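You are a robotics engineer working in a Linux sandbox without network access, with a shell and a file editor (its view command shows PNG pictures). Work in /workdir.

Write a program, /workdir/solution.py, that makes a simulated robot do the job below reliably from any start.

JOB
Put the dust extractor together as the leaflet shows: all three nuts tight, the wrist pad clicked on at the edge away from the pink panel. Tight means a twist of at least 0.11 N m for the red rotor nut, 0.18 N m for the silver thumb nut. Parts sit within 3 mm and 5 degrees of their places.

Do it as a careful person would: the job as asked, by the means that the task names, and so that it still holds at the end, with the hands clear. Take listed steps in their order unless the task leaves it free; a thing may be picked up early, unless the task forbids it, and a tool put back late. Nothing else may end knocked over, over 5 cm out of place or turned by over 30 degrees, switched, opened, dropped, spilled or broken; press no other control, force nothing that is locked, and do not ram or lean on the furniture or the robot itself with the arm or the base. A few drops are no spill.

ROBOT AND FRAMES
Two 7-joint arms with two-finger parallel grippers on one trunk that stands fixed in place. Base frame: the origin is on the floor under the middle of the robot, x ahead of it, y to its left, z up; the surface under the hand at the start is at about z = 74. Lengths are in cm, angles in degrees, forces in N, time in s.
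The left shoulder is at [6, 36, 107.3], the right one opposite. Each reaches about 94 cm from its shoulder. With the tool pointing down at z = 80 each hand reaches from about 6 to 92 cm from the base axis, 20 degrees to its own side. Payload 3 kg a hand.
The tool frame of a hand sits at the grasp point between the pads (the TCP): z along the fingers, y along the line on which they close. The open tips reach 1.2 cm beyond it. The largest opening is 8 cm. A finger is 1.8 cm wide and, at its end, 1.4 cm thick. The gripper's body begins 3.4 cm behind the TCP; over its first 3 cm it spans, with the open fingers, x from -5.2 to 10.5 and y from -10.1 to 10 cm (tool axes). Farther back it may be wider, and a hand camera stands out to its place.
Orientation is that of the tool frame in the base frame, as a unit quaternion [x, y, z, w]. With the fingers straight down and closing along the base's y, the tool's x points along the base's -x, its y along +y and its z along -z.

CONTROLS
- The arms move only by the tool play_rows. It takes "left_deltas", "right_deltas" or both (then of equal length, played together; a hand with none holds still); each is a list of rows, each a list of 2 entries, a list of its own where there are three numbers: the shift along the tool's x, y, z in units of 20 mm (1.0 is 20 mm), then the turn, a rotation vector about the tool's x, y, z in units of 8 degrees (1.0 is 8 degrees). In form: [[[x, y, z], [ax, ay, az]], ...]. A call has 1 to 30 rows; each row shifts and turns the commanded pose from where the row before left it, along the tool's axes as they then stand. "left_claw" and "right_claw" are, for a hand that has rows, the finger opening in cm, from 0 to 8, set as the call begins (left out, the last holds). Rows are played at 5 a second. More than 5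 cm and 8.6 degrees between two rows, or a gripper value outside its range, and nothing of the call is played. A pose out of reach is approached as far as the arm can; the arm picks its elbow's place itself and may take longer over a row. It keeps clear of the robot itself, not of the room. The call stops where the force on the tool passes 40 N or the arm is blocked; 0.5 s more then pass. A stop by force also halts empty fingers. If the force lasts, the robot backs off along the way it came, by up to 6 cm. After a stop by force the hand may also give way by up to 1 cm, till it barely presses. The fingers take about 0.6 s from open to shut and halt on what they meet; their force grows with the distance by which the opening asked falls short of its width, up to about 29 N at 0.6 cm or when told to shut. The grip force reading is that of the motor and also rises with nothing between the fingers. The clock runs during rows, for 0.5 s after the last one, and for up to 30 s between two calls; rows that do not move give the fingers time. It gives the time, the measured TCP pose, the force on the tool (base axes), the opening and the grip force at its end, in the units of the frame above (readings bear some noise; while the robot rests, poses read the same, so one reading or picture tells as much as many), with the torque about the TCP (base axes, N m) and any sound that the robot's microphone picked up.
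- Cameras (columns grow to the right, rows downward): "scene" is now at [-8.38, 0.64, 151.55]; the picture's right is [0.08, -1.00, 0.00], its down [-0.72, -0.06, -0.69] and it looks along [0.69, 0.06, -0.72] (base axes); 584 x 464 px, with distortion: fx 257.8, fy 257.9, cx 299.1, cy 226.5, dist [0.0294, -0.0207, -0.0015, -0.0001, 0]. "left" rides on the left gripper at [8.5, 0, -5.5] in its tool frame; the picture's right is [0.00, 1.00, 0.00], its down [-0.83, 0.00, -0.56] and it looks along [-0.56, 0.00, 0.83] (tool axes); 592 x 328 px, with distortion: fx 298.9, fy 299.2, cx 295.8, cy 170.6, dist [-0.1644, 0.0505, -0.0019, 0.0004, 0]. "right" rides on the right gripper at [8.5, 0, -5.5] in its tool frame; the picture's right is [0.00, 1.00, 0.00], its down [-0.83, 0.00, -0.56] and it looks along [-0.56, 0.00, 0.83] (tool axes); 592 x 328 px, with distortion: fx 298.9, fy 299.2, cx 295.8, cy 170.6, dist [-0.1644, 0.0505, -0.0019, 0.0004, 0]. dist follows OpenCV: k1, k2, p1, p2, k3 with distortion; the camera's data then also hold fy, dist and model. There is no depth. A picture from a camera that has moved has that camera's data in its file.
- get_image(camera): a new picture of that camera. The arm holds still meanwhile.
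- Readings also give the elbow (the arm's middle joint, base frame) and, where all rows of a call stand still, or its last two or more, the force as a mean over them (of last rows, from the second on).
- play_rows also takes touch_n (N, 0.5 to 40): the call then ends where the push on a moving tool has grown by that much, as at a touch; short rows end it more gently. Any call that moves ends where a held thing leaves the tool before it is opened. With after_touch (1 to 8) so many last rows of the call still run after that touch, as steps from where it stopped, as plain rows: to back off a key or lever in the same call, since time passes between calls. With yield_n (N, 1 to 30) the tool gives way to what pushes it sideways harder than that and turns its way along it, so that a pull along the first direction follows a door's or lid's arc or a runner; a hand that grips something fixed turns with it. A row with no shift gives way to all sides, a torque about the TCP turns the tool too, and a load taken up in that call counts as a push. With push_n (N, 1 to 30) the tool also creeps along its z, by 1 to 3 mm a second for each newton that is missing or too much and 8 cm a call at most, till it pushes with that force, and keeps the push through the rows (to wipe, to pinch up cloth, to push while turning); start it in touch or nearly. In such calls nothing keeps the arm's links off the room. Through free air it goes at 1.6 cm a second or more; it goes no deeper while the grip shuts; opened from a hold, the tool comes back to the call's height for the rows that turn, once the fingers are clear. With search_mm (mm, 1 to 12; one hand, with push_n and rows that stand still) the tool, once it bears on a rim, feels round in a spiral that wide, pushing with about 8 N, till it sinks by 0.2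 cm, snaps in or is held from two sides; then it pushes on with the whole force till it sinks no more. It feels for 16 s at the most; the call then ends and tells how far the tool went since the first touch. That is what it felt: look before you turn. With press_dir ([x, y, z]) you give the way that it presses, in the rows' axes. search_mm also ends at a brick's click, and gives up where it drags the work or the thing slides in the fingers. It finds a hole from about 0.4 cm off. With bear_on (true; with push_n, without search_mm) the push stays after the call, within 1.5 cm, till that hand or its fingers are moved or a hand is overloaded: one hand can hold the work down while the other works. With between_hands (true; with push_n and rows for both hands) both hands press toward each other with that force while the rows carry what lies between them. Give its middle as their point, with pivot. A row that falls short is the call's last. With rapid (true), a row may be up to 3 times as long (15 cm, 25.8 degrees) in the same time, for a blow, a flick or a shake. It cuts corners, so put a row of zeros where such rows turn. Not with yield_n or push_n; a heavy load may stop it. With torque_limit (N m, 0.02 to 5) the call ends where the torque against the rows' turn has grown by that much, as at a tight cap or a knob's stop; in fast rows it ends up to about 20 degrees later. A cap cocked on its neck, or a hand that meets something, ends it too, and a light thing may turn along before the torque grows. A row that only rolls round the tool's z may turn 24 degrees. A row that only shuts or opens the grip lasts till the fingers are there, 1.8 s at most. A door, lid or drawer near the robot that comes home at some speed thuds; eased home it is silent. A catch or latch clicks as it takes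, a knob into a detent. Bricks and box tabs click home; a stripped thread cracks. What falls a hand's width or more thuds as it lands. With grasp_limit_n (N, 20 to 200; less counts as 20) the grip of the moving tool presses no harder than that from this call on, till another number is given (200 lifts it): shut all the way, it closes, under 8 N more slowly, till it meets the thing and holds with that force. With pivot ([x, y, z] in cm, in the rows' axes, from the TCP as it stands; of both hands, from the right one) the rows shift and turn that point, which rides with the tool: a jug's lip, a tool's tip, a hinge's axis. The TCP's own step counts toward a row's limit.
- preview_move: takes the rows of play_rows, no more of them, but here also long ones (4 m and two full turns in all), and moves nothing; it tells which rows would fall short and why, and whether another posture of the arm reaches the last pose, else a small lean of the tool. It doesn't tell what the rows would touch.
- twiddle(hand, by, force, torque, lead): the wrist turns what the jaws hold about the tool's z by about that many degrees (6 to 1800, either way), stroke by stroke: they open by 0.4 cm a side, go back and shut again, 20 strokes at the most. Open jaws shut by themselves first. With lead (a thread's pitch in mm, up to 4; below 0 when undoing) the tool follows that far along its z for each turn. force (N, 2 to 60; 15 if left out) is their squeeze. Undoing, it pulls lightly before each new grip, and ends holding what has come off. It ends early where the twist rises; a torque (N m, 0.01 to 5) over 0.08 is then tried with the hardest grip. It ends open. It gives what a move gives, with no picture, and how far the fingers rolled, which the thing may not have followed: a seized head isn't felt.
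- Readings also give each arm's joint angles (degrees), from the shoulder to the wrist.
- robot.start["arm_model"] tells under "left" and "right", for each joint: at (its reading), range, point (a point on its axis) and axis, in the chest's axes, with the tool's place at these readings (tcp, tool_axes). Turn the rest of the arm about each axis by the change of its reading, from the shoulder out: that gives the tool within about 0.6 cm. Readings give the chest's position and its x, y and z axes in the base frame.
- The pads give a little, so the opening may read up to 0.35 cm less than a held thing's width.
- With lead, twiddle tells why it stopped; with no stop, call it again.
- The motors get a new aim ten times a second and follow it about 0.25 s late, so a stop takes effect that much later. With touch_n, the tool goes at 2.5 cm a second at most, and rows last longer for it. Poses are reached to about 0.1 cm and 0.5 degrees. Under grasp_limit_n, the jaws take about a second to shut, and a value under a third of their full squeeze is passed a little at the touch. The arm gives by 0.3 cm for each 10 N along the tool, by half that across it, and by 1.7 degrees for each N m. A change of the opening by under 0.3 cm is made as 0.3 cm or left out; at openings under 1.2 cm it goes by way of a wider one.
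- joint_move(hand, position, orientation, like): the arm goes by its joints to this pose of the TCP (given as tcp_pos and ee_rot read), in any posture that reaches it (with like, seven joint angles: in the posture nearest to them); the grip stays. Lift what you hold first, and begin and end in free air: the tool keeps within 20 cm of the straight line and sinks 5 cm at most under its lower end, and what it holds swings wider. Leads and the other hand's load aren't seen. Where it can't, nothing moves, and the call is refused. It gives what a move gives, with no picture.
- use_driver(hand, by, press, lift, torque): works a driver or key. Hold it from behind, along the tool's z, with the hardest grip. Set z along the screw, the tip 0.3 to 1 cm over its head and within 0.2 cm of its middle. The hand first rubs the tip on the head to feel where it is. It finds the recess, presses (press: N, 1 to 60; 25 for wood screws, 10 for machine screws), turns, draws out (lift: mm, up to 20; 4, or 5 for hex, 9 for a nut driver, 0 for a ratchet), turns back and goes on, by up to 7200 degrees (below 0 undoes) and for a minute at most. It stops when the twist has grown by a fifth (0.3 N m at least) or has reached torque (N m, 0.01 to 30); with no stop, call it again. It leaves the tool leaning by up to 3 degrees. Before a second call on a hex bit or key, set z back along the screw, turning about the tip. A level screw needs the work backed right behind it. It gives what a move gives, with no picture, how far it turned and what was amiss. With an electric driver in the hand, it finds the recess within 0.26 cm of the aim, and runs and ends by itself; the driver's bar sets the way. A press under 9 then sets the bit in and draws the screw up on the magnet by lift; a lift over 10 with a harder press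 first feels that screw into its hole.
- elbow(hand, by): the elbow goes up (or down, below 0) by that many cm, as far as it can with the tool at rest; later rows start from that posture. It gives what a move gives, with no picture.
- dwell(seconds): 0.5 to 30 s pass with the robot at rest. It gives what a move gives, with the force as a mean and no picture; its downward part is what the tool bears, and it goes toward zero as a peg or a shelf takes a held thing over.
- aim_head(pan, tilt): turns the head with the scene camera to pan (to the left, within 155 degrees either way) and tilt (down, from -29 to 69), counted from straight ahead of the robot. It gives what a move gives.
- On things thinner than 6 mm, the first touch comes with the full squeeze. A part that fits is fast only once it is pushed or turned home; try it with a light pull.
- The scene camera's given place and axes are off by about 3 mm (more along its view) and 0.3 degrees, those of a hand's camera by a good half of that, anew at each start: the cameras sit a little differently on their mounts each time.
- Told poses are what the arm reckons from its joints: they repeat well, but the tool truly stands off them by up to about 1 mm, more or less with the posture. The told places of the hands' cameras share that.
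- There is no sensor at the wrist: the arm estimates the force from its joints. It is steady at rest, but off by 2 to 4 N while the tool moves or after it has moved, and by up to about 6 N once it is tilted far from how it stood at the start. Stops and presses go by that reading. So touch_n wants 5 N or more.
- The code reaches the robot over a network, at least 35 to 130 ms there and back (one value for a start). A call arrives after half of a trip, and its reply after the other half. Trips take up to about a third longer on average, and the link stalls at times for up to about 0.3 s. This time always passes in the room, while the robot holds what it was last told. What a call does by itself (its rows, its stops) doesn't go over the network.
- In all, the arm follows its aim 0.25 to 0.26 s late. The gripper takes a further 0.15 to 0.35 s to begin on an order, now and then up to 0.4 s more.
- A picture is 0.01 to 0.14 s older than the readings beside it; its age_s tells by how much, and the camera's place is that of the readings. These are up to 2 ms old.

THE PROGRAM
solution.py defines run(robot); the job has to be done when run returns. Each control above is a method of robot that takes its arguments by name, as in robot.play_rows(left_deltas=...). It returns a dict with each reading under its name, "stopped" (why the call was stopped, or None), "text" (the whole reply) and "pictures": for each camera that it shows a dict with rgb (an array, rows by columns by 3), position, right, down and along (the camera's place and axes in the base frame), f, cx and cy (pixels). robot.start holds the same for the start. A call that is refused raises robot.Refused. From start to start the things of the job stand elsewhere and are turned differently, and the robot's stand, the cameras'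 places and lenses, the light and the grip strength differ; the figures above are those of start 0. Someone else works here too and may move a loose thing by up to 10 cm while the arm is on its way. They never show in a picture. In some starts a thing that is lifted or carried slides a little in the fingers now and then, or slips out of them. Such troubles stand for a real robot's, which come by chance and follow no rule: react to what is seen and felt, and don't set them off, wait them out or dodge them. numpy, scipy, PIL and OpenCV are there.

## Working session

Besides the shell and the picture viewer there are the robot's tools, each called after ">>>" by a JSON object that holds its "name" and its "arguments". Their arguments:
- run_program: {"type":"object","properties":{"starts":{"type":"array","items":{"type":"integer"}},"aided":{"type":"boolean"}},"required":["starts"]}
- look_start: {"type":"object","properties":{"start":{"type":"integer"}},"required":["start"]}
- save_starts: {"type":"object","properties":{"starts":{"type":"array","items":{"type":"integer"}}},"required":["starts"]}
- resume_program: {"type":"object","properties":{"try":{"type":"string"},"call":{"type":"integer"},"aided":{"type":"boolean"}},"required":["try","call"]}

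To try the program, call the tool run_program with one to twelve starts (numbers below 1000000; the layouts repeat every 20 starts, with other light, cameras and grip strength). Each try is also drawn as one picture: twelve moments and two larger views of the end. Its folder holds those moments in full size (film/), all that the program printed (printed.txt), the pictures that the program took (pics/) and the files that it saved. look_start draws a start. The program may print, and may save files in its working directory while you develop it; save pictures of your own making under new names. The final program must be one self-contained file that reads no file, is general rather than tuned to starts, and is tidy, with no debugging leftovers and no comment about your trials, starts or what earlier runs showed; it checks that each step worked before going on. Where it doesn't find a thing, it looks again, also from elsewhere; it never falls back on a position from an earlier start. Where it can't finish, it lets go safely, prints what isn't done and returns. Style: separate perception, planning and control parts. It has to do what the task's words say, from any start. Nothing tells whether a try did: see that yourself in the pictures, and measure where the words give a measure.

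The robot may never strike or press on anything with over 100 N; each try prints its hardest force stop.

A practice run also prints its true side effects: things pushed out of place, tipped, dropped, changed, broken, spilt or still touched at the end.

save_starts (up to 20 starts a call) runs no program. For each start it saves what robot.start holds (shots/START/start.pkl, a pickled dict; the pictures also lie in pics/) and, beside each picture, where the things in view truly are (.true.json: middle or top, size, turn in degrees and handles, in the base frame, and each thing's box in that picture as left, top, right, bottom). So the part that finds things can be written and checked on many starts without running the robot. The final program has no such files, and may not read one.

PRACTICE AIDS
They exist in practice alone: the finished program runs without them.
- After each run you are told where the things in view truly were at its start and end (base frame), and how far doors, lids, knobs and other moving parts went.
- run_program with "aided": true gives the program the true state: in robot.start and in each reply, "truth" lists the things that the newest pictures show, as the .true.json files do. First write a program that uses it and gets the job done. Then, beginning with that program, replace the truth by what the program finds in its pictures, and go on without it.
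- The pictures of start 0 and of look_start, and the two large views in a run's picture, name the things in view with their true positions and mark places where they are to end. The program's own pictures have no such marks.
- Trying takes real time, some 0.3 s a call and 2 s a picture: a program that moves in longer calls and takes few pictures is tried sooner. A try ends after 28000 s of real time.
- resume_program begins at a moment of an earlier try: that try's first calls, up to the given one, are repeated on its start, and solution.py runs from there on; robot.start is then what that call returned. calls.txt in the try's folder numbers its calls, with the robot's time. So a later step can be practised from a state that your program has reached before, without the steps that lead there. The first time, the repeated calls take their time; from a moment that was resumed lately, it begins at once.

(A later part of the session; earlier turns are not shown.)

```bash
cd /workdir && cat src/f_plan.py
```

```text
# ----------------------------------------------------------------------------
# Planning
# ----------------------------------------------------------------------------

class Setback(Exception):
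    """A step did not go as planned and has to be taken up anew."""


class Lost(Setback):
    """A thing is not where it was last seen."""


TROUBLES = (Setback, ValueError, IndexError, cv2.error)   # a picture that makes no sense can also end a computation


@dataclass(eq=False)
class Step:
    """One part's way into the extractor. Places are in the housing's frame, with the pink panel on its -y side."""
    kind: Kind
    seat: tuple          # where its underside ends up
    entry: float         # the height at which it meets its shaft, studs, bay or pegs
    rest: float          # the height at which a light push ends
    twist: float = 0.0   # the twist that a nut needs

    def place(self, housing):
        return housing @ Pose(self.seat)


COVERS = (HOUSING, FRAME, GRILLE)
SMALL = (RED_NUT, SILVER_NUT, PAD, TOPPLED_HOLDS[PAD])   # held by their outer sides
STAND = Step(HOUSING, (0, 0, 0), 0, 0)
LEAFLET = [
    Step(ROTOR, (0, 0, 1.4), 4.6, 1.4),
    Step(RED_NUT, (0, 0, 3.3), 4.4, 3.95, 0.11),
    Step(FRAME, (0, 0, 4.6), 9.2, 4.6),
    Step(CARTRIDGE, (3.3, 0, 4.9), 7.4, 4.9),
    Step(CARTRIDGE, (-3.3, 0, 4.9), 7.4, 4.9),
    Step(GRILLE, (0, 0, 7.4), 9.2, 7.4),
    Step(SILVER_NUT, (STUD_X, 0, 7.7), 9.2, 8.3, 0.18),
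    Step(SILVER_NUT, (-STUD_X, 0, 7.7), 9.2, 8.3, 0.18),
    Step(PAD, (0, 5.2, 7.7), 8.5, 7.85),
]

DOWN = rotation([0, 180, 0])
CARRY_HEIGHT = 84.8   # of a carried part's underside: just over the studs
REACH = 77.0          # from the shoulder, seen from above
NEAR = 38.0           # nearer the shoulder than this, the arm reaches only with its elbow swung aside
FAR = 56.0            # from here on, raising the elbow cannot take it over the shoulder
HAND_RADIUS = 11.4
WRIST = (0, 0, -21)
MEETING = (58, 0, 97)   # where one hand passes a part to the other
FROM_BELOW = 140.0   # a part that is turned this far in the fingers is righted by passing it on
LAYING_LEANS = (-20, 70)   # how far the hand can lean over a board, toward its camera and away from it
# Places of the left camera, and its angle under the horizon, for the first survey and for those that follow.
VIEWPOINTS = [[(42, 16, 112, 80), (43, 33, 112, 80), (58, 32, 111, 78), (60, 15, 111, 76)],
              [(46, 38, 104, 80), (60, 36, 104, 76), (64, 4, 106, 80), (46, 6, 104, 82)]]


def hand_pose(p, heading):
    """The tool pointing down. At heading 0 its camera is on the robot's side."""
    return Pose(p, rotation([0, 0, heading]) @ DOWN)


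def heading_of(tool):
    return Pose(R=tool.R @ DOWN).yaw


def lean_of(tool):
    return 180 - tool.tilt


def is_sideways(in_hand):
    """Whether a part in the hand is held by its top and its underside."""
    return abs(in_hand.R[1, 2]) > 0.7


def finger_points(opening):
    """Points round both fingers, at their tips and higher up, in the tool frame."""
    finger = [grid((half, 3), (thick / 2, 3), (0, 1)) + [0, (opening + thick) / 2, z]
              for half, thick, z in ((0.9, 1.4, 1.2), (1.0, 1.7, 0.0), (1.2, 2.3, -1.7))]
    return np.vstack(finger + [np.multiply(points, [1, -1, 1]) for points in finger])


BODY_POINTS = np.vstack([
    grid((2.3, 5), (10.1, 15), (0, 1)) + [0, 0, -3.4],      # the underside of the gripper's body
    grid((3.3, 2), (10.1, 15), (0, 1)) + [0, 0, -6.5],      # its flanks
    grid((1.1, 3), (2.4, 4), (0, 1)) + [-4.1, 0, -4.4],     # its plug
    grid((1.6, 3), (2.4, 4), (0, 1)) + [8.9, 0, -4.6],      # the camera
    grid((2.8, 4), (3.3, 4), (0, 1)) + [7.7, 0, -6.5],      # its bracket
    grid((5.5, 3), (5.5, 3), (6, 3)) + [0, 0, -19]])        # the wrist

# What stands up from a fitted part, as x, y, radius and height.
POSTS = {HOUSING: [(STUD_X, 0, 0.6, 9.3), (-STUD_X, 0, 0.6, 9.3), (0, 0, 0.5, 4.6)],
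         ROTOR: [(0, 0, 1.7, 1.9), (0, 0, 5.6, 0.7)],
         GRILLE: [(0, -0.5, 0.9, 1.6), (PEG_X, 5.2, 0.4, 1.1), (-PEG_X, 5.2, 0.4, 1.1)],
         SILVER_NUT: [(0, 0, 1.3, 1.3)]}
# The height of the extractor's top face under each cover.
DECKS = {HOUSING: 4.55, FRAME: 7.35, GRILLE: 7.7}


class Extractor(Block):
    """The room that the extractor takes up, as far as it is built."""

    def __init__(self, pose, cover, done):
        super().__init__(HOUSING.size, pose)
        self.cover = cover
        self.posts = [np.add(post, np.insert(step.seat, 2, 0)) for step in done for post in POSTS.get(step.kind, [])]

    def wall_distance(self, points, rise=1.0):
        """The distance from its body, in which the housing's well or the frame's bays are hollow."""
        x, y, z = np.moveaxis(self.pose.inverse().apply(points), -1, 0)
        distance = np.maximum(self.aside(points), rise * (z - DECKS[self.cover]))
        if self.cover is HOUSING:
            return np.maximum(distance, 6.05 - np.hypot(x, y))
        if self.cover is FRAME:
            return np.maximum(distance, np.minimum(2.9 - abs(abs(x) - 3.3), 6.2 - abs(y)))
        return distance

    def distance(self, points, rise=1.0):
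        x, y, z = np.moveaxis(self.pose.inverse().apply(points), -1, 0)
        posts = [np.maximum(np.hypot(x - u, y - v) - radius, rise * (z - top)) for u, v, radius, top in self.posts]
        return np.min([self.wall_distance(points, rise)] + posts, 0)


@dataclass(eq=False)
class Arm:
    """Where an arm reaches and how far its wrist rolls."""
    side: str
    shoulder: np.ndarray
    roll_range: np.ndarray

    @property
    def sign(self):
        return 1 if self.side == "left" else -1

    def reach_to(self, points):
        return np.linalg.norm((points - self.shoulder)[..., :2], axis=-1)

    def bearing(self, p):
        return np.degrees(np.arctan2(p[1] - self.shoulder[1], p[0] - self.shoulder[0]))

    def towards(self, p, reach):
        """The place at that reach on the way to a point, but not to the outer side of the shoulder."""
        return self.shoulder + rotation([0, 0, -self.sign * max(-self.sign * self.bearing(p), 0)]) @ [reach, 0, 0]

    def posture(self, tool, inward):
        """Rough joint angles for a hand pose, with the elbow over the arm or swung inward."""
        turn = -self.sign * self.bearing(tool.p)
        upright = np.array([turn, 10, 0, 135, 0, 40, turn + self.sign * self.heading(tool)])
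        return upright + inward * np.array([85, 30, -90, 10, 55, 10, -35])

    def headings(self, p, margin=15.0):
        """The lowest and the highest heading that the hand can take there."""
        return np.sort(self.bearing(p) + self.sign * self.roll_range) + [margin, -margin]

    def heading(self, tool):
        """A pose's heading, counted the way that the wrist can turn to it."""
        return nearest_angle(heading_of(tool), self.headings(tool.p).mean())

    def strain(self, tool):
        """A price for a hand pose. A leaning hand must not take the wrist too near, too far or out to the side."""
        low, high = self.headings(tool.p)
        heading, wrist = self.heading(tool), tool.apply(WRIST)
        reach, aside = self.reach_to(tool.p), self.sign * tool.p[1]
        excess = [min(reach, NEAR + 6) - self.reach_to(wrist), self.reach_to(wrist) - max(reach, REACH),
                  self.sign * wrist[1] - max(aside, 40)]
        return abs(heading - self.bearing(tool.p)) + 1000 * (not low < heading < high) + 60 * max(0, *excess)

    def over(self, p, z, turn=0.0):
        """The hand above a place, or as near to it as it reaches, turned that far from its easiest heading."""
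        way = (p - self.shoulder) * min(1.0, REACH / self.reach_to(p))
        return hand_pose([*(self.shoulder + way)[:2], z], self.bearing(p) + turn)

    def facing(self, p, z, turn):
        """The hand turned that far from its easiest heading, with its camera on a place."""
        return self.over(p - rotation([0, 0, self.bearing(p) + turn]) @ [0.45 * (z - p[2]) - 4, 0, 0], z, turn)

    def rest_pose(self):
        return hand_pose([52, self.shoulder[1], 100], 0)

    def offering(self, in_hand):
        """The hand before the robot, turned so that the other one can come level at the part's top or end."""
        turn = -90 * self.sign
        return Pose(MEETING, rotation([0, 0, turn] if is_sideways(in_hand) else [turn, 0, 0]) @ DOWN)

    def viewpoints(self, count):
        """Hand poses for a survey, after that many earlier ones."""
        for x, y, z, elevation in VIEWPOINTS[count % len(VIEWPOINTS)]:
            R = rotation([0, elevation - 55.8, 0]) @ DOWN
            yield Pose([x, self.sign * y, z] - R @ [8.5, 0, -5.5], R)

    def free_headings(self, housing, p):
        """The headings between which the hand can turn at a place on the extractor."""
        if p[2] < TABLE + 7:   # down in the well, the gripper's body has to stay between the studs
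            return nearest_angle(housing.yaw, self.headings(p).mean(), 180) + np.array([-55.0, 55.0])
        return np.clip(self.bearing(p) + np.array([-130.0, 130.0]), *self.headings(p, 25))

    def easy_heading(self, housing, p):
        return np.clip(self.bearing(p), *(self.free_headings(housing, p) + [15, -15]))


class Scene:
    """What is known of the table and of the job's progress."""

    def __init__(self, arms):
        self.arms = arms
        self.housing = None
        self.loose = []
        self.boards = []
        self.refuted = []   # sightings that a close look did not bear out
        self.failed = []    # grasps that did not work
        self.done = [STAND]

    @property
    def pending(self):
        return [step for step in LEAFLET if step not in self.done]

    @property
    def cover(self):
        """The topmost fitted part that is as large as the housing."""
        return [step for step in self.done if step.kind in COVERS][-1]

    @property
    def handle(self):
        """The topmost fitted part in the extractor's middle."""
        return [step for step in self.done if step.seat[:2] == (0, 0)][-1]

    @property
    def extractor(self):
        return Extractor(self.housing, self.cover.kind, self.done)

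    def x_limits(self):
        """The stretch of the table that the boards show to be free, with the edge before it and the leaflet behind."""
        xs = np.concatenate([block.footprint()[:, 0] for block in self.boards + self.loose] or [WORKSPACE[:, 0]])
        return xs.min() - 1, xs.max() + 4

    def parts(self, kind):
        return [part for part in self.loose if part.kind is kind]

    def next_part(self, kind):
        """The part to take next. One that was not seen on the table is looked for on the extractor."""
        if len(self.parts(kind)) < sum(step.kind is kind for step in self.pending):
            self.loose.insert(0, Part(kind, self.housing.raised(HOUSING.size[2])))
        return self.parts(kind)[0]

    def likelihood(self, part):
        """A weight for a sighting: parts lie on the boards or near them."""
        away = min([board.aside(part.centre) for board in self.boards] or [0])
        refuted = any(other.kind is part.kind and other.pose.gap(part.pose) < 2 for other in self.refuted)
        return 0 if refuted else np.exp(-max(away, 0) / 25)

    def refute(self, part):
        """Notes that a part is not where it seemed to be. If not even on the extractor, all sightings count again."""
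        self.refuted = [] if self.extractor.aside(part.centre) < 0 else self.refuted + [Part(part.kind, part.pose)]

    def bars(self, part, centres):
        """Whether a part's middle cannot be at these places, for the extractor's walls or another of its kind."""
        fitted = [Part(step.kind, step.place(self.housing)) for step in self.done]
        twins = [other for other in self.loose + fitted if other.kind is part.kind and other is not part]
        return np.min([self.extractor.wall_distance(centres)] + [twin.distance(centres) for twin in twins], 0) < -0.3

    def arm_for(self, p):
        return min(self.arms, key=lambda arm: arm.reach_to(p))


def as_taken(part):
    """A part as the hand takes it: a toppled pad or cartridge counts as an upright one that is held by its sides."""
    if part.kind in TOPPLED_HOLDS and part.pose.tilt > TOPPLED:
        return Part(TOPPLED_HOLDS[part.kind], lookalikes(part)[0])
    return part


def grasps(part, spacing=15.0):
    """The hand poses that hold a part in the usual way."""
    headings = part.kind.headings or np.arange(0, 180, spacing) - part.pose.yaw
    return [part.pose @ hand_pose(part.kind.grip, heading + turn) for heading in headings for turn in (0, 180)]


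@dataclass
class Grasp:
    tool: Pose
    opening: float
    drawback: float   # the price of departing from the usual grasp


def variants(kind, tool):
    """A usual grasp and makeshifts of it: swung between the fingers, set off to one side, less deep or less open."""
    depth = kind.grip[2] - kind.size[2] / 2
    upright = np.degrees(np.arctan2(-tool.R[2, 0], -tool.R[2, 2]))
    swings = [0] + ([upright + more for more in (-20, 0, 20, 35) if abs(upright + more) > 3] if kind in SMALL else [])
    asides = (0, -0.35, 0.35, -0.7, 0.7) if kind in SMALL else [0]
    for swing in swings:
        swung = tool @ Pose((0, 0, depth), rotation([0, swing, 0])) @ Pose((0, 0, -depth))
        swing = nearest_angle(swing)
        unrighted = min(abs(swing - np.clip(swing, *LAYING_LEANS)), max(FROM_BELOW + 15 - abs(swing), 0))
        if lean_of(swung) < 45:
            for aside, back, narrow in itertools.product(asides, (0, 0.35), (0, 0.7)):
                drawback = 100 * (abs(swing) > STEEP) + min(abs(swing), 90) + 8 * unrighted
                drawback += 300 * aside ** 2 + 250 * back + 70 * narrow
                yield Grasp(swung @ Pose((aside, 0, -back)), kind.opening - narrow, drawback)


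def seating(scene, arm, step, in_hand):
    """The hand pose that puts a part, held like this, on its seat with the least strain."""
    seat = step.place(scene.housing)
    if not step.kind.headings:
        tool = seat @ in_hand.inverse()
        turns = [arm.easy_heading(scene.housing, tool.p) - heading_of(tool)]
    else:
        turns = [0] if step.kind is GRILLE else [0, 180]
    return min((seat @ Pose.level((0, 0, 0), turn) @ in_hand.inverse() for turn in turns), key=arm.strain)


def crowding(scene, part, tool, opening):
    """A price for how near the hand comes to anything but the part."""
    others = [other for other in scene.loose if other is not part] + [scene.extractor] + scene.boards
    fingers, body = tool.apply(finger_points(opening)), tool.apply(BODY_POINTS)

    def room(points, rise):
        return min([rise * (points[:, 2].min() - TABLE)] + [other.distance(points, rise).min() for other in others])

    finger_room, body_room = room(fingers, 6), room(body, 1)
    return (600 * max(0.3 - finger_room, 0) + 80 * max(0.85 - finger_room, 0)
            + 600 * max(0.3 - body_room, 0) + 60 * max(1.5 - body_room, 0)
            + 75 * max(body[:, 0].max() - scene.x_limits()[1], 0))


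def best_grasp(scene, arm, step, part, present=None):
    """The grasp that is clear of the part's neighbours, easy at both ends and near the hand's present heading."""
    best, least, taken = None, np.inf, as_taken(part)
    for usual in grasps(taken, 6):
        base = arm.strain(seating(scene, arm, step, usual.inverse() @ taken.pose))
        if part.kind is GRILLE:
            base += 4 * abs(nearest_angle(heading_of(usual) - part.pose.yaw - GRILLE.headings[0], 0, 180))
        for grasp in variants(taken.kind, usual):
            tool = grasp.tool
            turn = 0 if present is None else abs(arm.heading(tool) - arm.heading(present))
            repeats = sum(np.linalg.norm(failed.p - tool.p) < 0.7 and abs(failed.R[:, 1] @ tool.R[:, 1]) > 0.98
                          for failed in scene.failed)
            cost = base + grasp.drawback + 2 * lean_of(tool) + 1.5 * turn + 150 * repeats + arm.strain(tool)
            if cost < least and (cost := cost + crowding(scene, part, tool, grasp.opening)) < least:
                best, least = grasp, cost
    if best is None:
        raise Setback("it lies so that the hand cannot take it")
    return best


def taking_over(part, giver):
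    """The grasp on a part that another hand holds out: at its end, or from the top beside or across that hand."""
    if is_sideways(giver.inverse() @ part.pose):
        ends = [Pose(UP * part.size[2] / 2, rotation([0, way, 0])) @ Pose((0, 0, -4.4)) for way in (90, -90)]
        end = max((part.pose @ end for end in ends), key=lambda tool: tool.R[:, 2] @ giver.R[:, 0])
        tools = [end, end @ HALF_TURN]
    elif part.kind.period:
        tools = [tool @ Pose((2.6 * (part.kind is PAD), 0, 0)) for tool in grasps(part)]
    else:
        tools = [tool for tool in grasps(part, 5) if abs(tool.R[:, 1] @ giver.R[:, 1]) < 0.05]
    return min(tools, key=lambda tool: tool.R[0, 0] - tool.R[2, 0])   # with its camera toward the robot, or on top


def shortfall(lacks):
    """The sum of those lacks that are above zero."""
    return sum(np.maximum(lack, 0) for lack in lacks)


def hindrance(scene, step, part, shifts):
    """For each shift of the extractor: by how many cm the step's hand would lack reach or room."""
    arm = scene.arm_for(part.pose.p)
    places = step.place(scene.housing).p + shifts
    tools = [tool for tool in grasps(as_taken(part), 30) if arm.strain(tool) < 1000 and lean_of(tool) < 45]
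    bodies = np.array([tool.apply(np.vstack([BODY_POINTS, finger_points(part.kind.opening)[::4]])) for tool in tools]
                      or [part.hull()])
    room = scene.extractor.distance(bodies - shifts[:, None, None]).min(2).max(1)
    overreach = [arm.reach_to(places) - REACH, places[:, 0] + HAND_RADIUS - scene.x_limits()[1]]
    return shortfall(overreach + [1.5 - room, 15 * (room < 0.4)])


def slide_plan(scene):
    """The shift that brings the extractor to where the steps to come can be done; None if it can stay."""
    if any(scene.extractor.aside(part.centre) < 0 for part in scene.loose):
        return None
    shifts = grid((15, 31), (10, 21), (0, 1))
    lengths = np.linalg.norm(shifts, axis=1)
    lack = np.zeros(len(shifts))
    for step in scene.pending:
        lacks = [hindrance(scene, step, part, shifts) for part in scene.parts(step.kind)]
        lack += np.max(lacks or [0], 0) * (3 if step is scene.pending[0] else 1)
    swept = scene.extractor.footprint() + np.linspace(0, 1, 6)[:, None, None, None] * shifts[:, None]
    rooms = [block.aside(swept) for block in scene.boards + scene.loose] + [swept[..., 0] - scene.x_limits()[0]]
    room = np.min(rooms, axis=(0, 3))
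    free = room.min(0) >= np.minimum(room[0] - 0.1, 1.5)
    best, stay = np.where(free, 10 * lack + lengths, np.inf).argmin(), lengths.argmin()
    return shifts[best] if lack[stay] - lack[best] > 2.5 else None


def free_spot(scene, arm, part, wanted):
    """A clear place on a board on the arm's side, as near as may be to where a part is wanted."""
    kind, others = part.kind, [other for other in scene.loose if other is not part]
    shifts = grid((30, 61), (30, 61), (0, 1))
    level = Part(kind, Pose.level([*wanted.p[:2], BOARD_TOP], wanted.yaw))
    outlines, places = level.footprint() + shifts[:, None], level.pose.p + shifts
    margin = 2.5 if kind in SMALL or part.pose.tilt > TOPPLED else 0.5
    overhang = np.min([board.aside(outlines).max(1) for board in scene.boards] or [0], 0) - min(kind.size[:2]) / 3
    room = np.min([block.aside(outlines).min(1) for block in others + [scene.extractor]], 0)
    covers = np.any([level.aside(other.centre - shifts) < 0 for other in others] or [False], 0)
    reach = arm.reach_to(places)
    needs = [overhang + margin, margin - room, 3 * covers, reach - REACH, -arm.sign * places[:, 1]]
    from_edge = outlines[..., 0].min(1) - scene.x_limits()[0]
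    wishes = [NEAR + 5 - reach, HAND_RADIUS - scene.extractor.aside(places), 8 - from_edge]
    return places[np.argmin(np.linalg.norm(shifts, axis=1) + 30 * shortfall(needs) + 4 * shortfall(wishes))]


def laying(scene, arm, part, in_hand):
    """The hand pose that lays a held part on a free spot, as nearly level as the hand can lean.

    A part that hangs steeply is tipped out a little over the board, near the shoulder, with the wrist beyond it.
    """
    kind, wanted = part.kind, as_taken(part).pose
    steep = wanted.tilt > TOPPLED
    if steep:
        wanted = Pose.level(arm.towards(wanted.p, NEAR + 8), arm.bearing(wanted.p))
    spot, middle = free_spot(scene, arm, part, wanted), Part(kind, in_hand).centre
    heading = heading_of(part.pose @ in_hand.inverse())

    def option(turn, lean):
        R = rotation([0, 0, heading + turn]) @ DOWN @ rotation([0, lean, 0])
        tool = Pose(spot + UP * part.extent((R @ in_hand.R)[2]) - R @ middle, R)
        fall = max(BOARD_TOP + 1.2 - tool.apply(BODY_POINTS)[:, 2].min(), 0)
        tool = tool.raised(fall)
        tilt = as_taken(Part(kind, tool @ in_hand)).pose.tilt
        sideways = abs(arm.bearing(tool.apply(WRIST)) - arm.bearing(tool.p))
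        cost = 10 * tilt + 3 * lean_of(tool) + 6 * fall ** 2 + 5 * sideways + arm.strain(tool)
        return cost + crowding(scene, part, tool.raised(0.6), kind.opening), tool

    turns = range(0, 360, 20) if steep or not kind.period else [0]
    leans = range(LAYING_LEANS[0], LAYING_LEANS[1] + 1, 10)
    return min(itertools.starmap(option, itertools.product(turns, leans)), key=lambda entry: entry[0])[1]
```

```bash
cd /workdir && cat src/g_control.py | head -330
```

```text
# ----------------------------------------------------------------------------
# Control
# ----------------------------------------------------------------------------

STILL = [[0, 0, 0], [0, 0, 0]]
TOUCH = 6.0
ATTEMPTS = 10
PITCH = 0.1
HOVER = 5.5


def row_between(a, b):
    step = a.inverse() @ b
    return [(step.p / 2).tolist(), (rotation_vector(step.R) / 8).tolist()]


class Hand:
    """Moves one hand and reads its senses. Both hands share the latest readings."""

    def __init__(self, robot, side, readings):
        model = robot.start["arm_model"][side]
        self.robot, self.side, self.readings = robot, side, readings
        self.arm = Arm(side, np.array(model["point"][0], float), np.array(model["range"][6], float))
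        self.aim = self.pose   # the commanded pose, from which the next row starts
        self.elbow_inward = False
        self.mount = None
        self.heard = ""

    def call(self, control, **arguments):
        """Uses one of the robot's controls, and keeps its readings and the sounds that it heard."""
        try:
            reply = getattr(self.robot, control)(**arguments)
        except self.robot.Refused as refusal:
            raise Setback(f"a call was refused: {refusal}") from refusal
        self.readings.update(reply)
        self.heard += " ".join(re.findall(r"heard.*", reply["text"]))
        return reply

    def reading(self, name):
        return self.readings[f"{self.side}_{name}"]

    @property
    def pose(self):
        return Pose(self.reading("tcp_pos"), Rotation.from_quat(self.reading("ee_rot")).as_matrix())

    @property
    def heading(self):
        roll = self.arm.sign * self.reading("joint angles")[6]
        return nearest_angle(heading_of(self.aim), self.arm.bearing(self.aim.p) + roll)

    @property
    def swivel(self):
        """How far the elbow is swung out of the arm's upright plane."""
        return abs(self.reading("joint angles")[2])

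    @property
    def twist(self):
        return self.reading("moment")[2]

    def holds(self, kind, squarely=True):
        """Whether the opening fits a part of that kind. A small one reads wider if it is not held squarely."""
        widths = kind.width, TOPPLED_HOLDS.get(kind, kind).width
        excess = 0.3 if squarely or kind not in SMALL else 0.7
        return any(-0.3 < self.reading("gripper_width") - width < excess for width in widths)

    def look(self):
        picture = self.call("get_image", camera=self.side)["pictures"][self.side]
        return View(picture, self.pose, self.reading("gripper_width"), self.mount or Pose())

    def play(self, rows, claw=None, **options):
        """Plays rows and says whether they were stopped."""
        options[f"{self.side}_deltas"] = rows
        if claw is not None:
            options[f"{self.side}_claw"] = claw
        reply, start = self.call("play_rows", **options), self.aim
        for shift, turn in rows:
            self.aim = self.aim @ Pose(np.multiply(shift, 2), rotation(np.multiply(turn, 8)))
        if reply["stopped"] or "push_n" in options:
            way = start.R[:, 2] if "push_n" in options else unit(self.aim.p - start.p)
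            self.aim = start.shifted(way * (way @ (self.pose.p - start.p)))
        if "now the measured" in reply["text"] or not self.is_at(self.aim):
            self.aim = self.pose
        return bool(reply["stopped"])

    def grip(self, opening):
        self.play([STILL], opening)

    def release(self):
        """Opens the fingers a little if they are shut on something."""
        if self.reading("grip_force") > 3:
            self.grip(min(self.reading("gripper_width") + 1.5, 8.0))

    def rows_to(self, target, stride):
        """Rows along the straight line to a pose, which turn the wrist the way that it can go."""
        start, headings = self.aim, np.array([self.heading, self.arm.heading(target)])
        leans = np.array([rotation_vector(rotation([0, 0, -heading]) @ pose.R @ DOWN)
                          for heading, pose in zip(headings, (start, target))])
        turn = abs(headings[1] - headings[0]) + np.linalg.norm(leans[1] - leans[0])
        count = int(max(np.linalg.norm(target.p - start.p) / stride, turn / 8.4)) + 1
        poses = [Pose(mix @ [start.p, target.p], rotation([0, 0, mix @ headings]) @ rotation(mix @ leans) @ DOWN)
                 for mix in np.linspace([1, 0], [0, 1], count + 1)]
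        return [row_between(a, b) for a, b in zip(poses, poses[1:])]

    def travel(self, target, stride, **options):
        """Heads straight for a pose and says whether something stopped the hand."""
        for _ in range(4):
            rows = self.rows_to(target, stride) + [STILL]
            if self.play(rows[:30], **options):
                return True
            if len(rows) <= 31:
                break
        return False

    def is_at(self, target):
        miss = self.pose.inverse() @ target
        return np.linalg.norm(miss.p) < 0.5 and np.linalg.norm(rotation_vector(miss.R)) < 2

    def mind_elbow(self, p):
        """Swings the elbow inward for work near the shoulder, lest it go outward into the room; else keeps it up."""
        inward, reach = self.arm.reach_to(p) < NEAR + 4 * self.elbow_inward, self.arm.reach_to(self.aim.p)
        if inward and not self.elbow_inward:
            self.withdraw(self.arm.towards(p, NEAR + 10))
            self.take_posture(inward)
        elif not inward and (self.elbow_inward or self.swivel > (30 if reach > FAR and self.aim.p[2] > 89 else 60)):
            self.withdraw(self.aim.p if reach > FAR else self.arm.towards(self.aim.p, FAR))
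            self.call("elbow", hand=self.side, by=25)
            if self.swivel > 30:
                self.take_posture(inward)
        self.elbow_inward = inward

    def withdraw(self, place):
        """Takes the hand upright to the free air above a place."""
        self.rise(92)
        self.move(hand_pose([*place[:2], self.aim.p[2]], self.heading))

    def take_posture(self, inward):
        self.call("joint_move", hand=self.side, position=self.aim.p.tolist(),
                  orientation=Rotation.from_matrix(self.aim.R).as_quat().tolist(),
                  like=self.arm.posture(self.aim, inward).tolist())

    def go(self, target, stride=4.0, claw=None, within=0.5):
        if self.aim.gap(target) > 6:
            self.mind_elbow(target.p)
        self.move(target, stride, claw, within)

    def move(self, target, stride=4.0, claw=None, within=0.5):
        """Moves through free air. A miss that the joints' play does not explain is an error of the aim."""
        for _ in range(3):
            if self.travel(target, stride, claw=claw):
                raise Setback(f"the {self.side} hand was stopped: {self.readings['stopped']}")
            miss = self.aim.inverse() @ self.pose
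            self.aim = self.aim @ Pose(beyond(miss.p, 0.05), rotation(beyond(rotation_vector(miss.R), 0.25)))
            if self.is_at(target) and self.pose.gap(target) < within:
                break
        if not self.is_at(target):
            raise Setback(f"the {self.side} hand falls short of its aim")

    def lower(self, target, stride=0.25):
        """Moves down until the hand touches something, and says whether it did."""
        return self.travel(target, stride, touch_n=TOUCH)

    def rise(self, z):
        if self.pose.p[2] < z - 0.5:
            self.go(self.aim.raised(z - self.aim.p[2]), 2.0)

    def take_hold(self, kind, grasp, opening, distance):
        """Comes to a grasp from that far behind it and shuts the fingers."""
        self.heard = ""
        self.go(grasp @ Pose((0, 0, -distance)), claw=opening)
        if distance > HOVER:
            self.go(grasp @ Pose((0, 0, -HOVER)), 2.0)
        for _ in range(3):
            self.lower(grasp, 0.3)
            short = (self.pose.inverse() @ grasp).p[2]
            if short < 0.25:
                break
        if short > (0.7 if kind in SMALL else 0.3):
            raise Setback("the fingers came down on something")
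        self.grip(0)
        if not self.holds(kind, squarely=False):
            raise Setback("the fingers did not get it")

    def spin(self, p, heading):
        """Sets the hand upright at a place and rolls it to a heading."""
        turn = self.heading - heading
        count = int(abs(turn) / 23.5) + 1
        upright = row_between(self.aim, hand_pose(p, self.heading))
        if self.play([upright] + [[[0, 0, 0], [0, 0, turn / count / 8]]] * count):
            raise Setback(f"the {self.side} hand was stopped: {self.readings['stopped']}")

    def park(self):
        if not self.is_at(self.arm.rest_pose()):
            self.rise(92)
            self.go(self.arm.rest_pose())


class Assembler:
    """Does the leaflet's steps, checks each one, and takes it up anew after a setback."""

    def __init__(self, robot):
        readings = dict(robot.start)
        self.hands = {side: Hand(robot, side, readings) for side in ("left", "right")}
        self.scene = Scene([hand.arm for hand in self.hands.values()])
        self.hand = self.hands["left"]
        self.held = None       # the part in the hand, where it was taken from
        self.in_hand = None    # its pose in the tool frame
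        self.surveys = 0
        self.lost = True       # whether the table has to be surveyed

    def run(self):
        for step in LEAFLET:
            if not self.complete(step):
                break
        for hand in self.hands.values():
            self.safely(hand.park)
        if self.scene.pending:
            print("Not done:", ", ".join(step.kind.name for step in self.scene.pending))
        else:
            print("The extractor is assembled.")

    @staticmethod
    def safely(action):
        try:
            action()
        except TROUBLES as trouble:
            print(f"While clearing the hand: {trouble}")

    def complete(self, step):
        """Tries a step until it is done, and says whether it is."""
        for _ in range(ATTEMPTS):
            try:
                self.attempt(step)
                return True
            except TROUBLES as trouble:
                print(f"{step.kind.name}: {trouble}")
                self.lost = self.lost or isinstance(trouble, Lost)
                self.safely(self.let_go)
        return False

    def attempt(self, step):
        """One go at a step. A part that already sits in its place only has to be made fast."""
        scene, kind = self.scene, step.kind
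        if self.lost:
            self.survey()
        part = scene.next_part(kind)
        if not (scene.extractor.aside(part.centre) < 0 and self.is_seated(step) and self.take_again(step, part)):
            self.make_room(part)
            self.fetch(step, part)
            self.insert(step)
        self.fasten(step)
        if not self.is_seated(step):
            raise Setback("it is not seen on its seat")
        scene.loose.remove(part)
        scene.done.append(step)

    def use(self, side):
        """Gives the work to one hand, with the other out of its way."""
        for hand in self.hands.values():
            if hand.side != side:
                hand.park()
        self.hand = self.hands[side]
        return self.hand

    # Looking

    def survey(self):
        """Looks over the whole table for the extractor, the loose parts and the boards."""
        scene, looks = self.scene, {}
        self.surveys += 1
        for side in self.hands:
            hand, views = self.use(side), []
            hand.rise(95)
            for pose in hand.arm.viewpoints(self.surveys - 1):
                hand.go(pose, claw=8.0)
                views.append(hand.look())
            looks[side] = views, area_around([WORKSPACE[:, 0].mean(), 25 * hand.arm.sign], 35)
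        scene.housing = find_extractor(scene.cover, looks.values())
        if scene.housing is None:
            raise Lost("the housing is not in sight")
        for side in reversed(self.hands):
            if self.hands[side].mount is None:
                self.calibrate(side)
            for view in looks[side][0]:
                view.camera = view.told @ self.hands[side].mount
                view.hide(scene.extractor.hull())
        self.find_pink_panel()
        kinds = [step.kind for step in scene.pending]
        scene.loose = find_loose([kind for kind in kinds if kind.period], looks.values(), scene.likelihood)
        scene.boards = scene.boards or find_boards(looks["left"][0] + looks["right"][0], scene.loose)
        scene.loose += find_loose([kind for kind in kinds if not kind.period], looks.values(), scene.likelihood)
        self.lost = False

    def calibrate(self, side):
        """Finds the camera's true seat on a hand by looking at the housing from all round."""
        hand, views = self.use(side), []
        for turn in (90, 20, -55, -130):
            hand.go(hand.arm.over(self.scene.housing.p, 96, hand.arm.sign * turn))
            views.append(hand.look())
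        hand.mount = calibrate(HOUSING, self.scene.housing, views)
        if hand.mount is None:
            raise Lost("the views of the housing disagree")

    def find_pink_panel(self):
        """Turns the housing's frame so that the pink panel is on its -y side."""
        scene, hand = self.scene, self.hand
        scene.housing = min((scene.housing, scene.housing @ HALF_TURN),
                            key=lambda pose: hand.arm.reach_to(pose.apply([0, -1, 0])))
        before_wall = hand.arm.over(scene.housing.apply([0, -9, 0]), 93).p
        hand.go(hand_pose(before_wall, scene.housing.yaw + 90))
        view = hand.look()
        self.measure_extractor(view)
        if not shows_pink_panel(scene.housing, view):
            scene.housing = scene.housing @ HALF_TURN

    def measure_extractor(self, view):
        housing = track_extractor(self.scene.housing, self.scene.cover, view)
        if housing is None:
            raise Lost("the housing has moved")
        self.scene.housing = housing

    def look_down(self, p):
        """A picture from the empty hand above a place on the extractor."""
        self.hand.rise(90)
        self.hand.go(self.hand.arm.over(p, 92), claw=6.0)
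        return self.hand.look()

    def is_seated(self, step):
        """Looks whether a step's part is on its seat, and if so measures the extractor by the way."""
```

```bash
cd /workdir && cat src/g_control.py | tail -n +331
```

```text
        scene = self.scene
        view = self.look_down((step.place(scene.housing).p + scene.housing.p) / 2)
        housing = track_extractor(scene.housing, step if step.kind in COVERS else scene.cover, view)
        seated = housing is not None and judge_seat(step.kind, step.place(housing), view, step.rest - step.seat[2])
        if seated:
            scene.housing = housing
        return seated

    def look_round(self, p, turns):
        """Pictures of a place, with the hand turned by each of these angles."""
        hand, views = self.hand, []
        height = max(p[2] + 15, TABLE + 16)
        hand.rise(height)
        hand.mind_elbow(p)
        for turn in turns:
            hand.go(hand.arm.facing(p, height, hand.arm.sign * turn), claw=7.0)
            views.append(hand.look())
        return views

    def locate(self, part):
        """Looks at the place where a part was last seen, and moves it to where it is found."""
        kind, barred = part.kind, functools.partial(self.scene.bars, part)
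        top = np.clip(part.pose.p[2], BOARD_TOP, TABLE + HOUSING.size[2])
        place = np.array([*part.centre[:2], (BOARD_TOP + top) / 2])
        views = self.look_round(place, (45, -45) if top < BOARD_TOP + 1 else (70, 0, -70))
        for sure, found in find(kind, [(views, area_around(place, 12))], (TABLE, top), barred)[:3]:
            if sure < SURE or found.pose.tilt > 15 or np.linalg.norm(found.centre - place) > 4:
                views = self.look_round(found.centre, (-90, -25, 25, 90))
                floors = TABLE, found.centre[2] + 1
                sure, found = (find(kind, [(views, area_around(found.centre, 2.5))], floors, barred) or [(0, None)])[0]
            if sure > LIKELY:
                part.pose = attitude(found, views)
                return views
        self.scene.refute(part)
        raise Lost("it is not where it was")

    def inspect(self, part, grasp, views):
        """Comes near a part and measures it once more, just before it is taken."""
        hand, above = self.hand, grasp.tool @ Pose((0, 0, -HOVER))
        hand.go(above.raised(max(hand.aim.p[2] - above.p[2], 0)), claw=grasp.opening)
        hand.go(above, 3.0)
        near = hand.look()
        part.pose = refine(part, views + [near])
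        if agreement(part, near) < 0.35 and self.scene.extractor.aside(part.centre) > 0:
            raise Setback("it has moved")

    # Handling

    def make_room(self, part):
        """Slides the extractor if an arm would lack reach or room, and calls up the hand for a part."""
        scene = self.scene
        shift = slide_plan(scene)
        if shift is not None:
            self.slide(shift)
        self.use(scene.arm_for(part.pose.p).side)
        if part.kind is GRILLE and scene.extractor.aside(part.centre) > 7:   # once held, it hides the extractor
            self.measure_extractor(self.look_down(scene.housing.p))

    def slide(self, shift):
        """Draws the extractor along the table by the topmost part in its middle."""
        scene = self.scene
        hand = self.use(scene.arm_for(scene.housing.p).side)
        self.measure_extractor(self.look_down(scene.housing.p))
        kind, handle = scene.handle.kind, scene.handle.place(scene.housing)
        p = handle.apply(kind.grip)
        if kind is FRAME:
            grasp = hand_pose(p + 0.7 * UP, nearest_angle(handle.yaw + 90, hand.heading, 180))
        else:
            grasp = hand_pose(p, hand.arm.easy_heading(scene.housing, p))
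        hand.take_hold(kind, grasp, kind.opening, 90 - grasp.p[2])
        goal = hand.aim.shifted(shift)
        for _ in range(3):
            if not hand.travel(goal, 0.6, touch_n=18):
                break
        scene.housing = scene.housing.shifted((hand.pose.p - p) * [1, 1, 0])
        hand.grip(kind.opening)
        self.measure_extractor(self.look_down(scene.housing.p))

    def fetch(self, step, part):
        """Finds a part, takes it and lifts it."""
        scene, hand = self.scene, self.hand
        expected, views = part.pose, self.locate(part)
        if np.linalg.norm(part.pose.p - expected.p) > 2 and slide_plan(scene) is not None:
            raise Setback("the hand needs more room for it")
        grasp = best_grasp(scene, hand.arm, step, part)
        try:
            self.inspect(part, grasp, views)
            grasp = best_grasp(scene, hand.arm, step, part, grasp.tool)
            hand.take_hold(part.kind, grasp.tool, grasp.opening, HOVER)
        except Setback:
            scene.failed.append(grasp.tool)
            raise
        self.held, self.in_hand = part, hand.aim.inverse() @ part.pose
        hand.go(hand.aim @ Pose((0, 0, -1.5)), 0.5)
        self.check_grip()
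        if self.in_hand.tilt < 180 - FROM_BELOW or is_sideways(self.in_hand):
            self.pass_on(part)
            raise Setback("it had toppled and is laid right first")
        if self.in_hand.tilt < 180 - STEEP or not hand.holds(part.kind):
            raise Setback("it leans and is laid flat first")
        self.carry(hand.aim)

    def pass_on(self, part):
        """Turns a part that is held from below or sideways, by giving it to the other hand."""
        giver, kind = self.hand, part.kind
        taker = next(hand for hand in self.hands.values() if hand is not giver)
        giver.rise(MEETING[2])
        giver.go(hand_pose(MEETING, 0), 2.5)
        giver.move(giver.arm.offering(self.in_hand))
        self.check_grip()
        pose = giver.pose @ self.in_hand
        grasp = taking_over(Part(kind, pose), giver.pose)
        try:
            taker.move(grasp @ Pose((0, 0, -10)))
            taker.take_hold(kind, grasp, kind.opening, HOVER)
            self.hand, self.in_hand = taker, taker.aim.inverse() @ pose
        finally:
            empty = giver if self.hand is taker else taker
            empty.release()
            empty.move(empty.aim @ Pose((0, 0, -8)), 2.0)
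            empty.move(empty.arm.rest_pose())
            self.hand.move(hand_pose(MEETING, self.hand.heading))
            part.pose = self.hand.pose @ self.in_hand

    def take_again(self, step, part):
        """Takes hold of a part that seems to be in its place, and says whether it was there."""
        scene, hand, kind = self.scene, self.hand, step.kind
        self.in_hand = hand_pose(kind.grip, (kind.headings or [0])[0]).inverse()
        grasps = [seating(scene, hand.arm, step, Pose.level((0, 0, 0), turn) @ self.in_hand) for turn in (0, 180)]
        grasp = min(grasps, key=hand.arm.strain).raised(step.rest - step.seat[2])
        try:
            hand.take_hold(kind, grasp, kind.opening, 90 - grasp.p[2])
        except Setback:
            self.let_go()
            return False
        self.held, self.in_hand = part, grasp.inverse() @ step.place(scene.housing).raised(step.rest - step.seat[2])
        return True

    def carry(self, tool):
        """Takes the held part to above a hand pose, at a height that clears the studs."""
        lowest = Part(self.held.kind, tool @ self.in_hand).hull()[:, 2].min()
        self.hand.go(tool.raised(CARRY_HEIGHT - lowest), 2.5)
        self.check_grip()

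    def check_grip(self):
        if not self.hand.holds(self.held.kind, squarely=False):
            raise Setback("it slipped out of the fingers")

    def aim(self, step):
        """Measures the held part and the extractor in one picture, and returns the hand pose that seats the part."""
        scene, hand, kind = self.scene, self.hand, step.kind
        self.carry(seating(scene, hand.arm, step, self.in_hand))
        view = hand.look()
        pose, share = track_held(kind, view.tool @ self.in_hand, view)
        if share < 0.4 or pose.tilt > 12:
            raise Setback("it sits askew in the fingers")
        self.in_hand = view.tool.inverse() @ pose
        if kind is not GRILLE:
            view.hide(Part(kind, pose).hull())
            self.measure_extractor(view)
        return seating(scene, hand.arm, step, self.in_hand)

    def insert(self, step):
        """Lowers the held part until it rests, feeling for the way in if it lands too high."""
        hand = self.hand

        def excess():
            self.check_grip()
            return (hand.pose @ self.in_hand).p[2] - self.scene.housing.p[2] - step.rest

        tolerance = min((step.entry - step.rest) / 2, 0.6)
        for _ in range(3):
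            seated = self.aim(step)
            hand.go(seated.raised(step.entry - step.seat[2] + 0.7), 2.0, within=0.09)
            touched = hand.lower(seated.raised(step.rest - step.seat[2] - 0.9))
            for options in ({}, {"search_mm": 4}):
                if excess() > tolerance:
                    hand.play([STILL] * 4, push_n=9, **options)
                    touched = hand.lower(hand.aim.raised(-excess() - 0.9))
            if touched and -0.7 < excess() < tolerance:
                return
            self.carry(hand.aim)
        raise Setback("it does not go in")

    def fasten(self, step):
        """Makes the held part fast if it needs that, and lets go of it."""
        if step.kind is PAD:
            self.click_on()
        self.held.pose, self.held = step.place(self.scene.housing), None
        if step.twist:
            self.screw_down(step)
        self.hand.grip(step.kind.opening)
        self.hand.rise(90)

    def click_on(self):
        """Pushes the pad home; if no click is heard, a light pull tells whether it is fast."""
        hand = self.hand
        for force in (24, 30, 36):
            if force <= 30:
                hand.play([STILL] * 5, push_n=force)
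            else:
                hand.play([STILL] * 3, push_n=1)
                hand.travel(hand.aim.raised(-1.6), 0.1, touch_n=force)
            if re.search("snap|click", hand.heard):
                return
        hand.play([STILL] * 3, push_n=1)
        start = hand.aim
        if not (hand.travel(start.raised(0.8), 0.15, touch_n=TOUCH) and hand.pose.p[2] < start.p[2] + 0.5):
            raise Setback("it does not click on")

    def screw_down(self, step):
        """Runs a nut down with a light grip, which slips once it is seated, and tightens it with the full one."""
        hand, kind = self.hand, step.kind
        axis = (hand.pose @ self.in_hand).apply(UP * kind.size[2] / 2)[:2]
        floor = self.scene.housing.p[2] + kind.grip[2]
        to_turn = (step.rest - step.seat[2]) / PITCH * 360
        low, high = hand.arm.free_headings(self.scene.housing, [*axis, floor + step.seat[2]])
        light, loose = kind.width - 0.15, kind.width + 0.9

        def place(turned):
            return [*axis, floor + max(step.rest - PITCH * turned / 360, step.seat[2])]

        turned = 0.0
        while turned < 2.2 * to_turn:
            hand.grip(loose)
            hand.spin(place(turned), high)
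            if turned > min(to_turn, 2200) and self.tighten(loose) > step.twist + 0.06:
                return
            hand.grip(light)
            if not hand.holds(kind):
                raise Setback("it is not on its thread")
            turned += hand.heading - low
            hand.spin(place(turned), low)
        raise Setback("it does not get tight")

    def tighten(self, loose):
        """Turns the nut on in small steps with the full grip and returns the greatest twist that it took."""
        hand, twists = self.hand, []
        hand.grip(0)
        for _ in range(6):
            hand.play([[[0, 0, 0], [0, 0, 6 / 8]], STILL, STILL])
            twists.append(hand.twist)
        hand.grip(loose)
        return max(twists) - hand.twist

    def let_go(self):
        """Leaves the hand empty and high, with what it held laid down, on a board if it can get there."""
        hand, part, self.held = self.hand, self.held, None
        if part:
            low = TABLE + part.kind.grip[2]
            if hand.holds(part.kind, squarely=False):
                tool = laying(self.scene, hand.arm, part, self.in_hand)
                self.safely(lambda: self.carry_back(part, tool))
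                low = tool.p[2] - 0.9
            if hand.holds(part.kind, squarely=False):
                hand.lower(hand.aim.raised(low - hand.aim.p[2]))
            part.pose = hand.pose @ self.in_hand
        hand.release()
        hand.rise(92)

    def carry_back(self, part, tool):
        """Takes the held part to just above the hand pose that lays it down."""
        hand = self.hand
        near = hand.pose.gap(tool) < 6 and hand.pose.p[2] < tool.p[2] + 1
        hand.rise(tool.p[2] + 4 if near else CARRY_HEIGHT + part.kind.grip[2] + 1)
        hand.go(tool.raised(hand.aim.p[2] - tool.p[2]), 2.5)
        hand.go(tool.raised(2.0), 2.0)


def run(robot):
    Assembler(robot).run()
```

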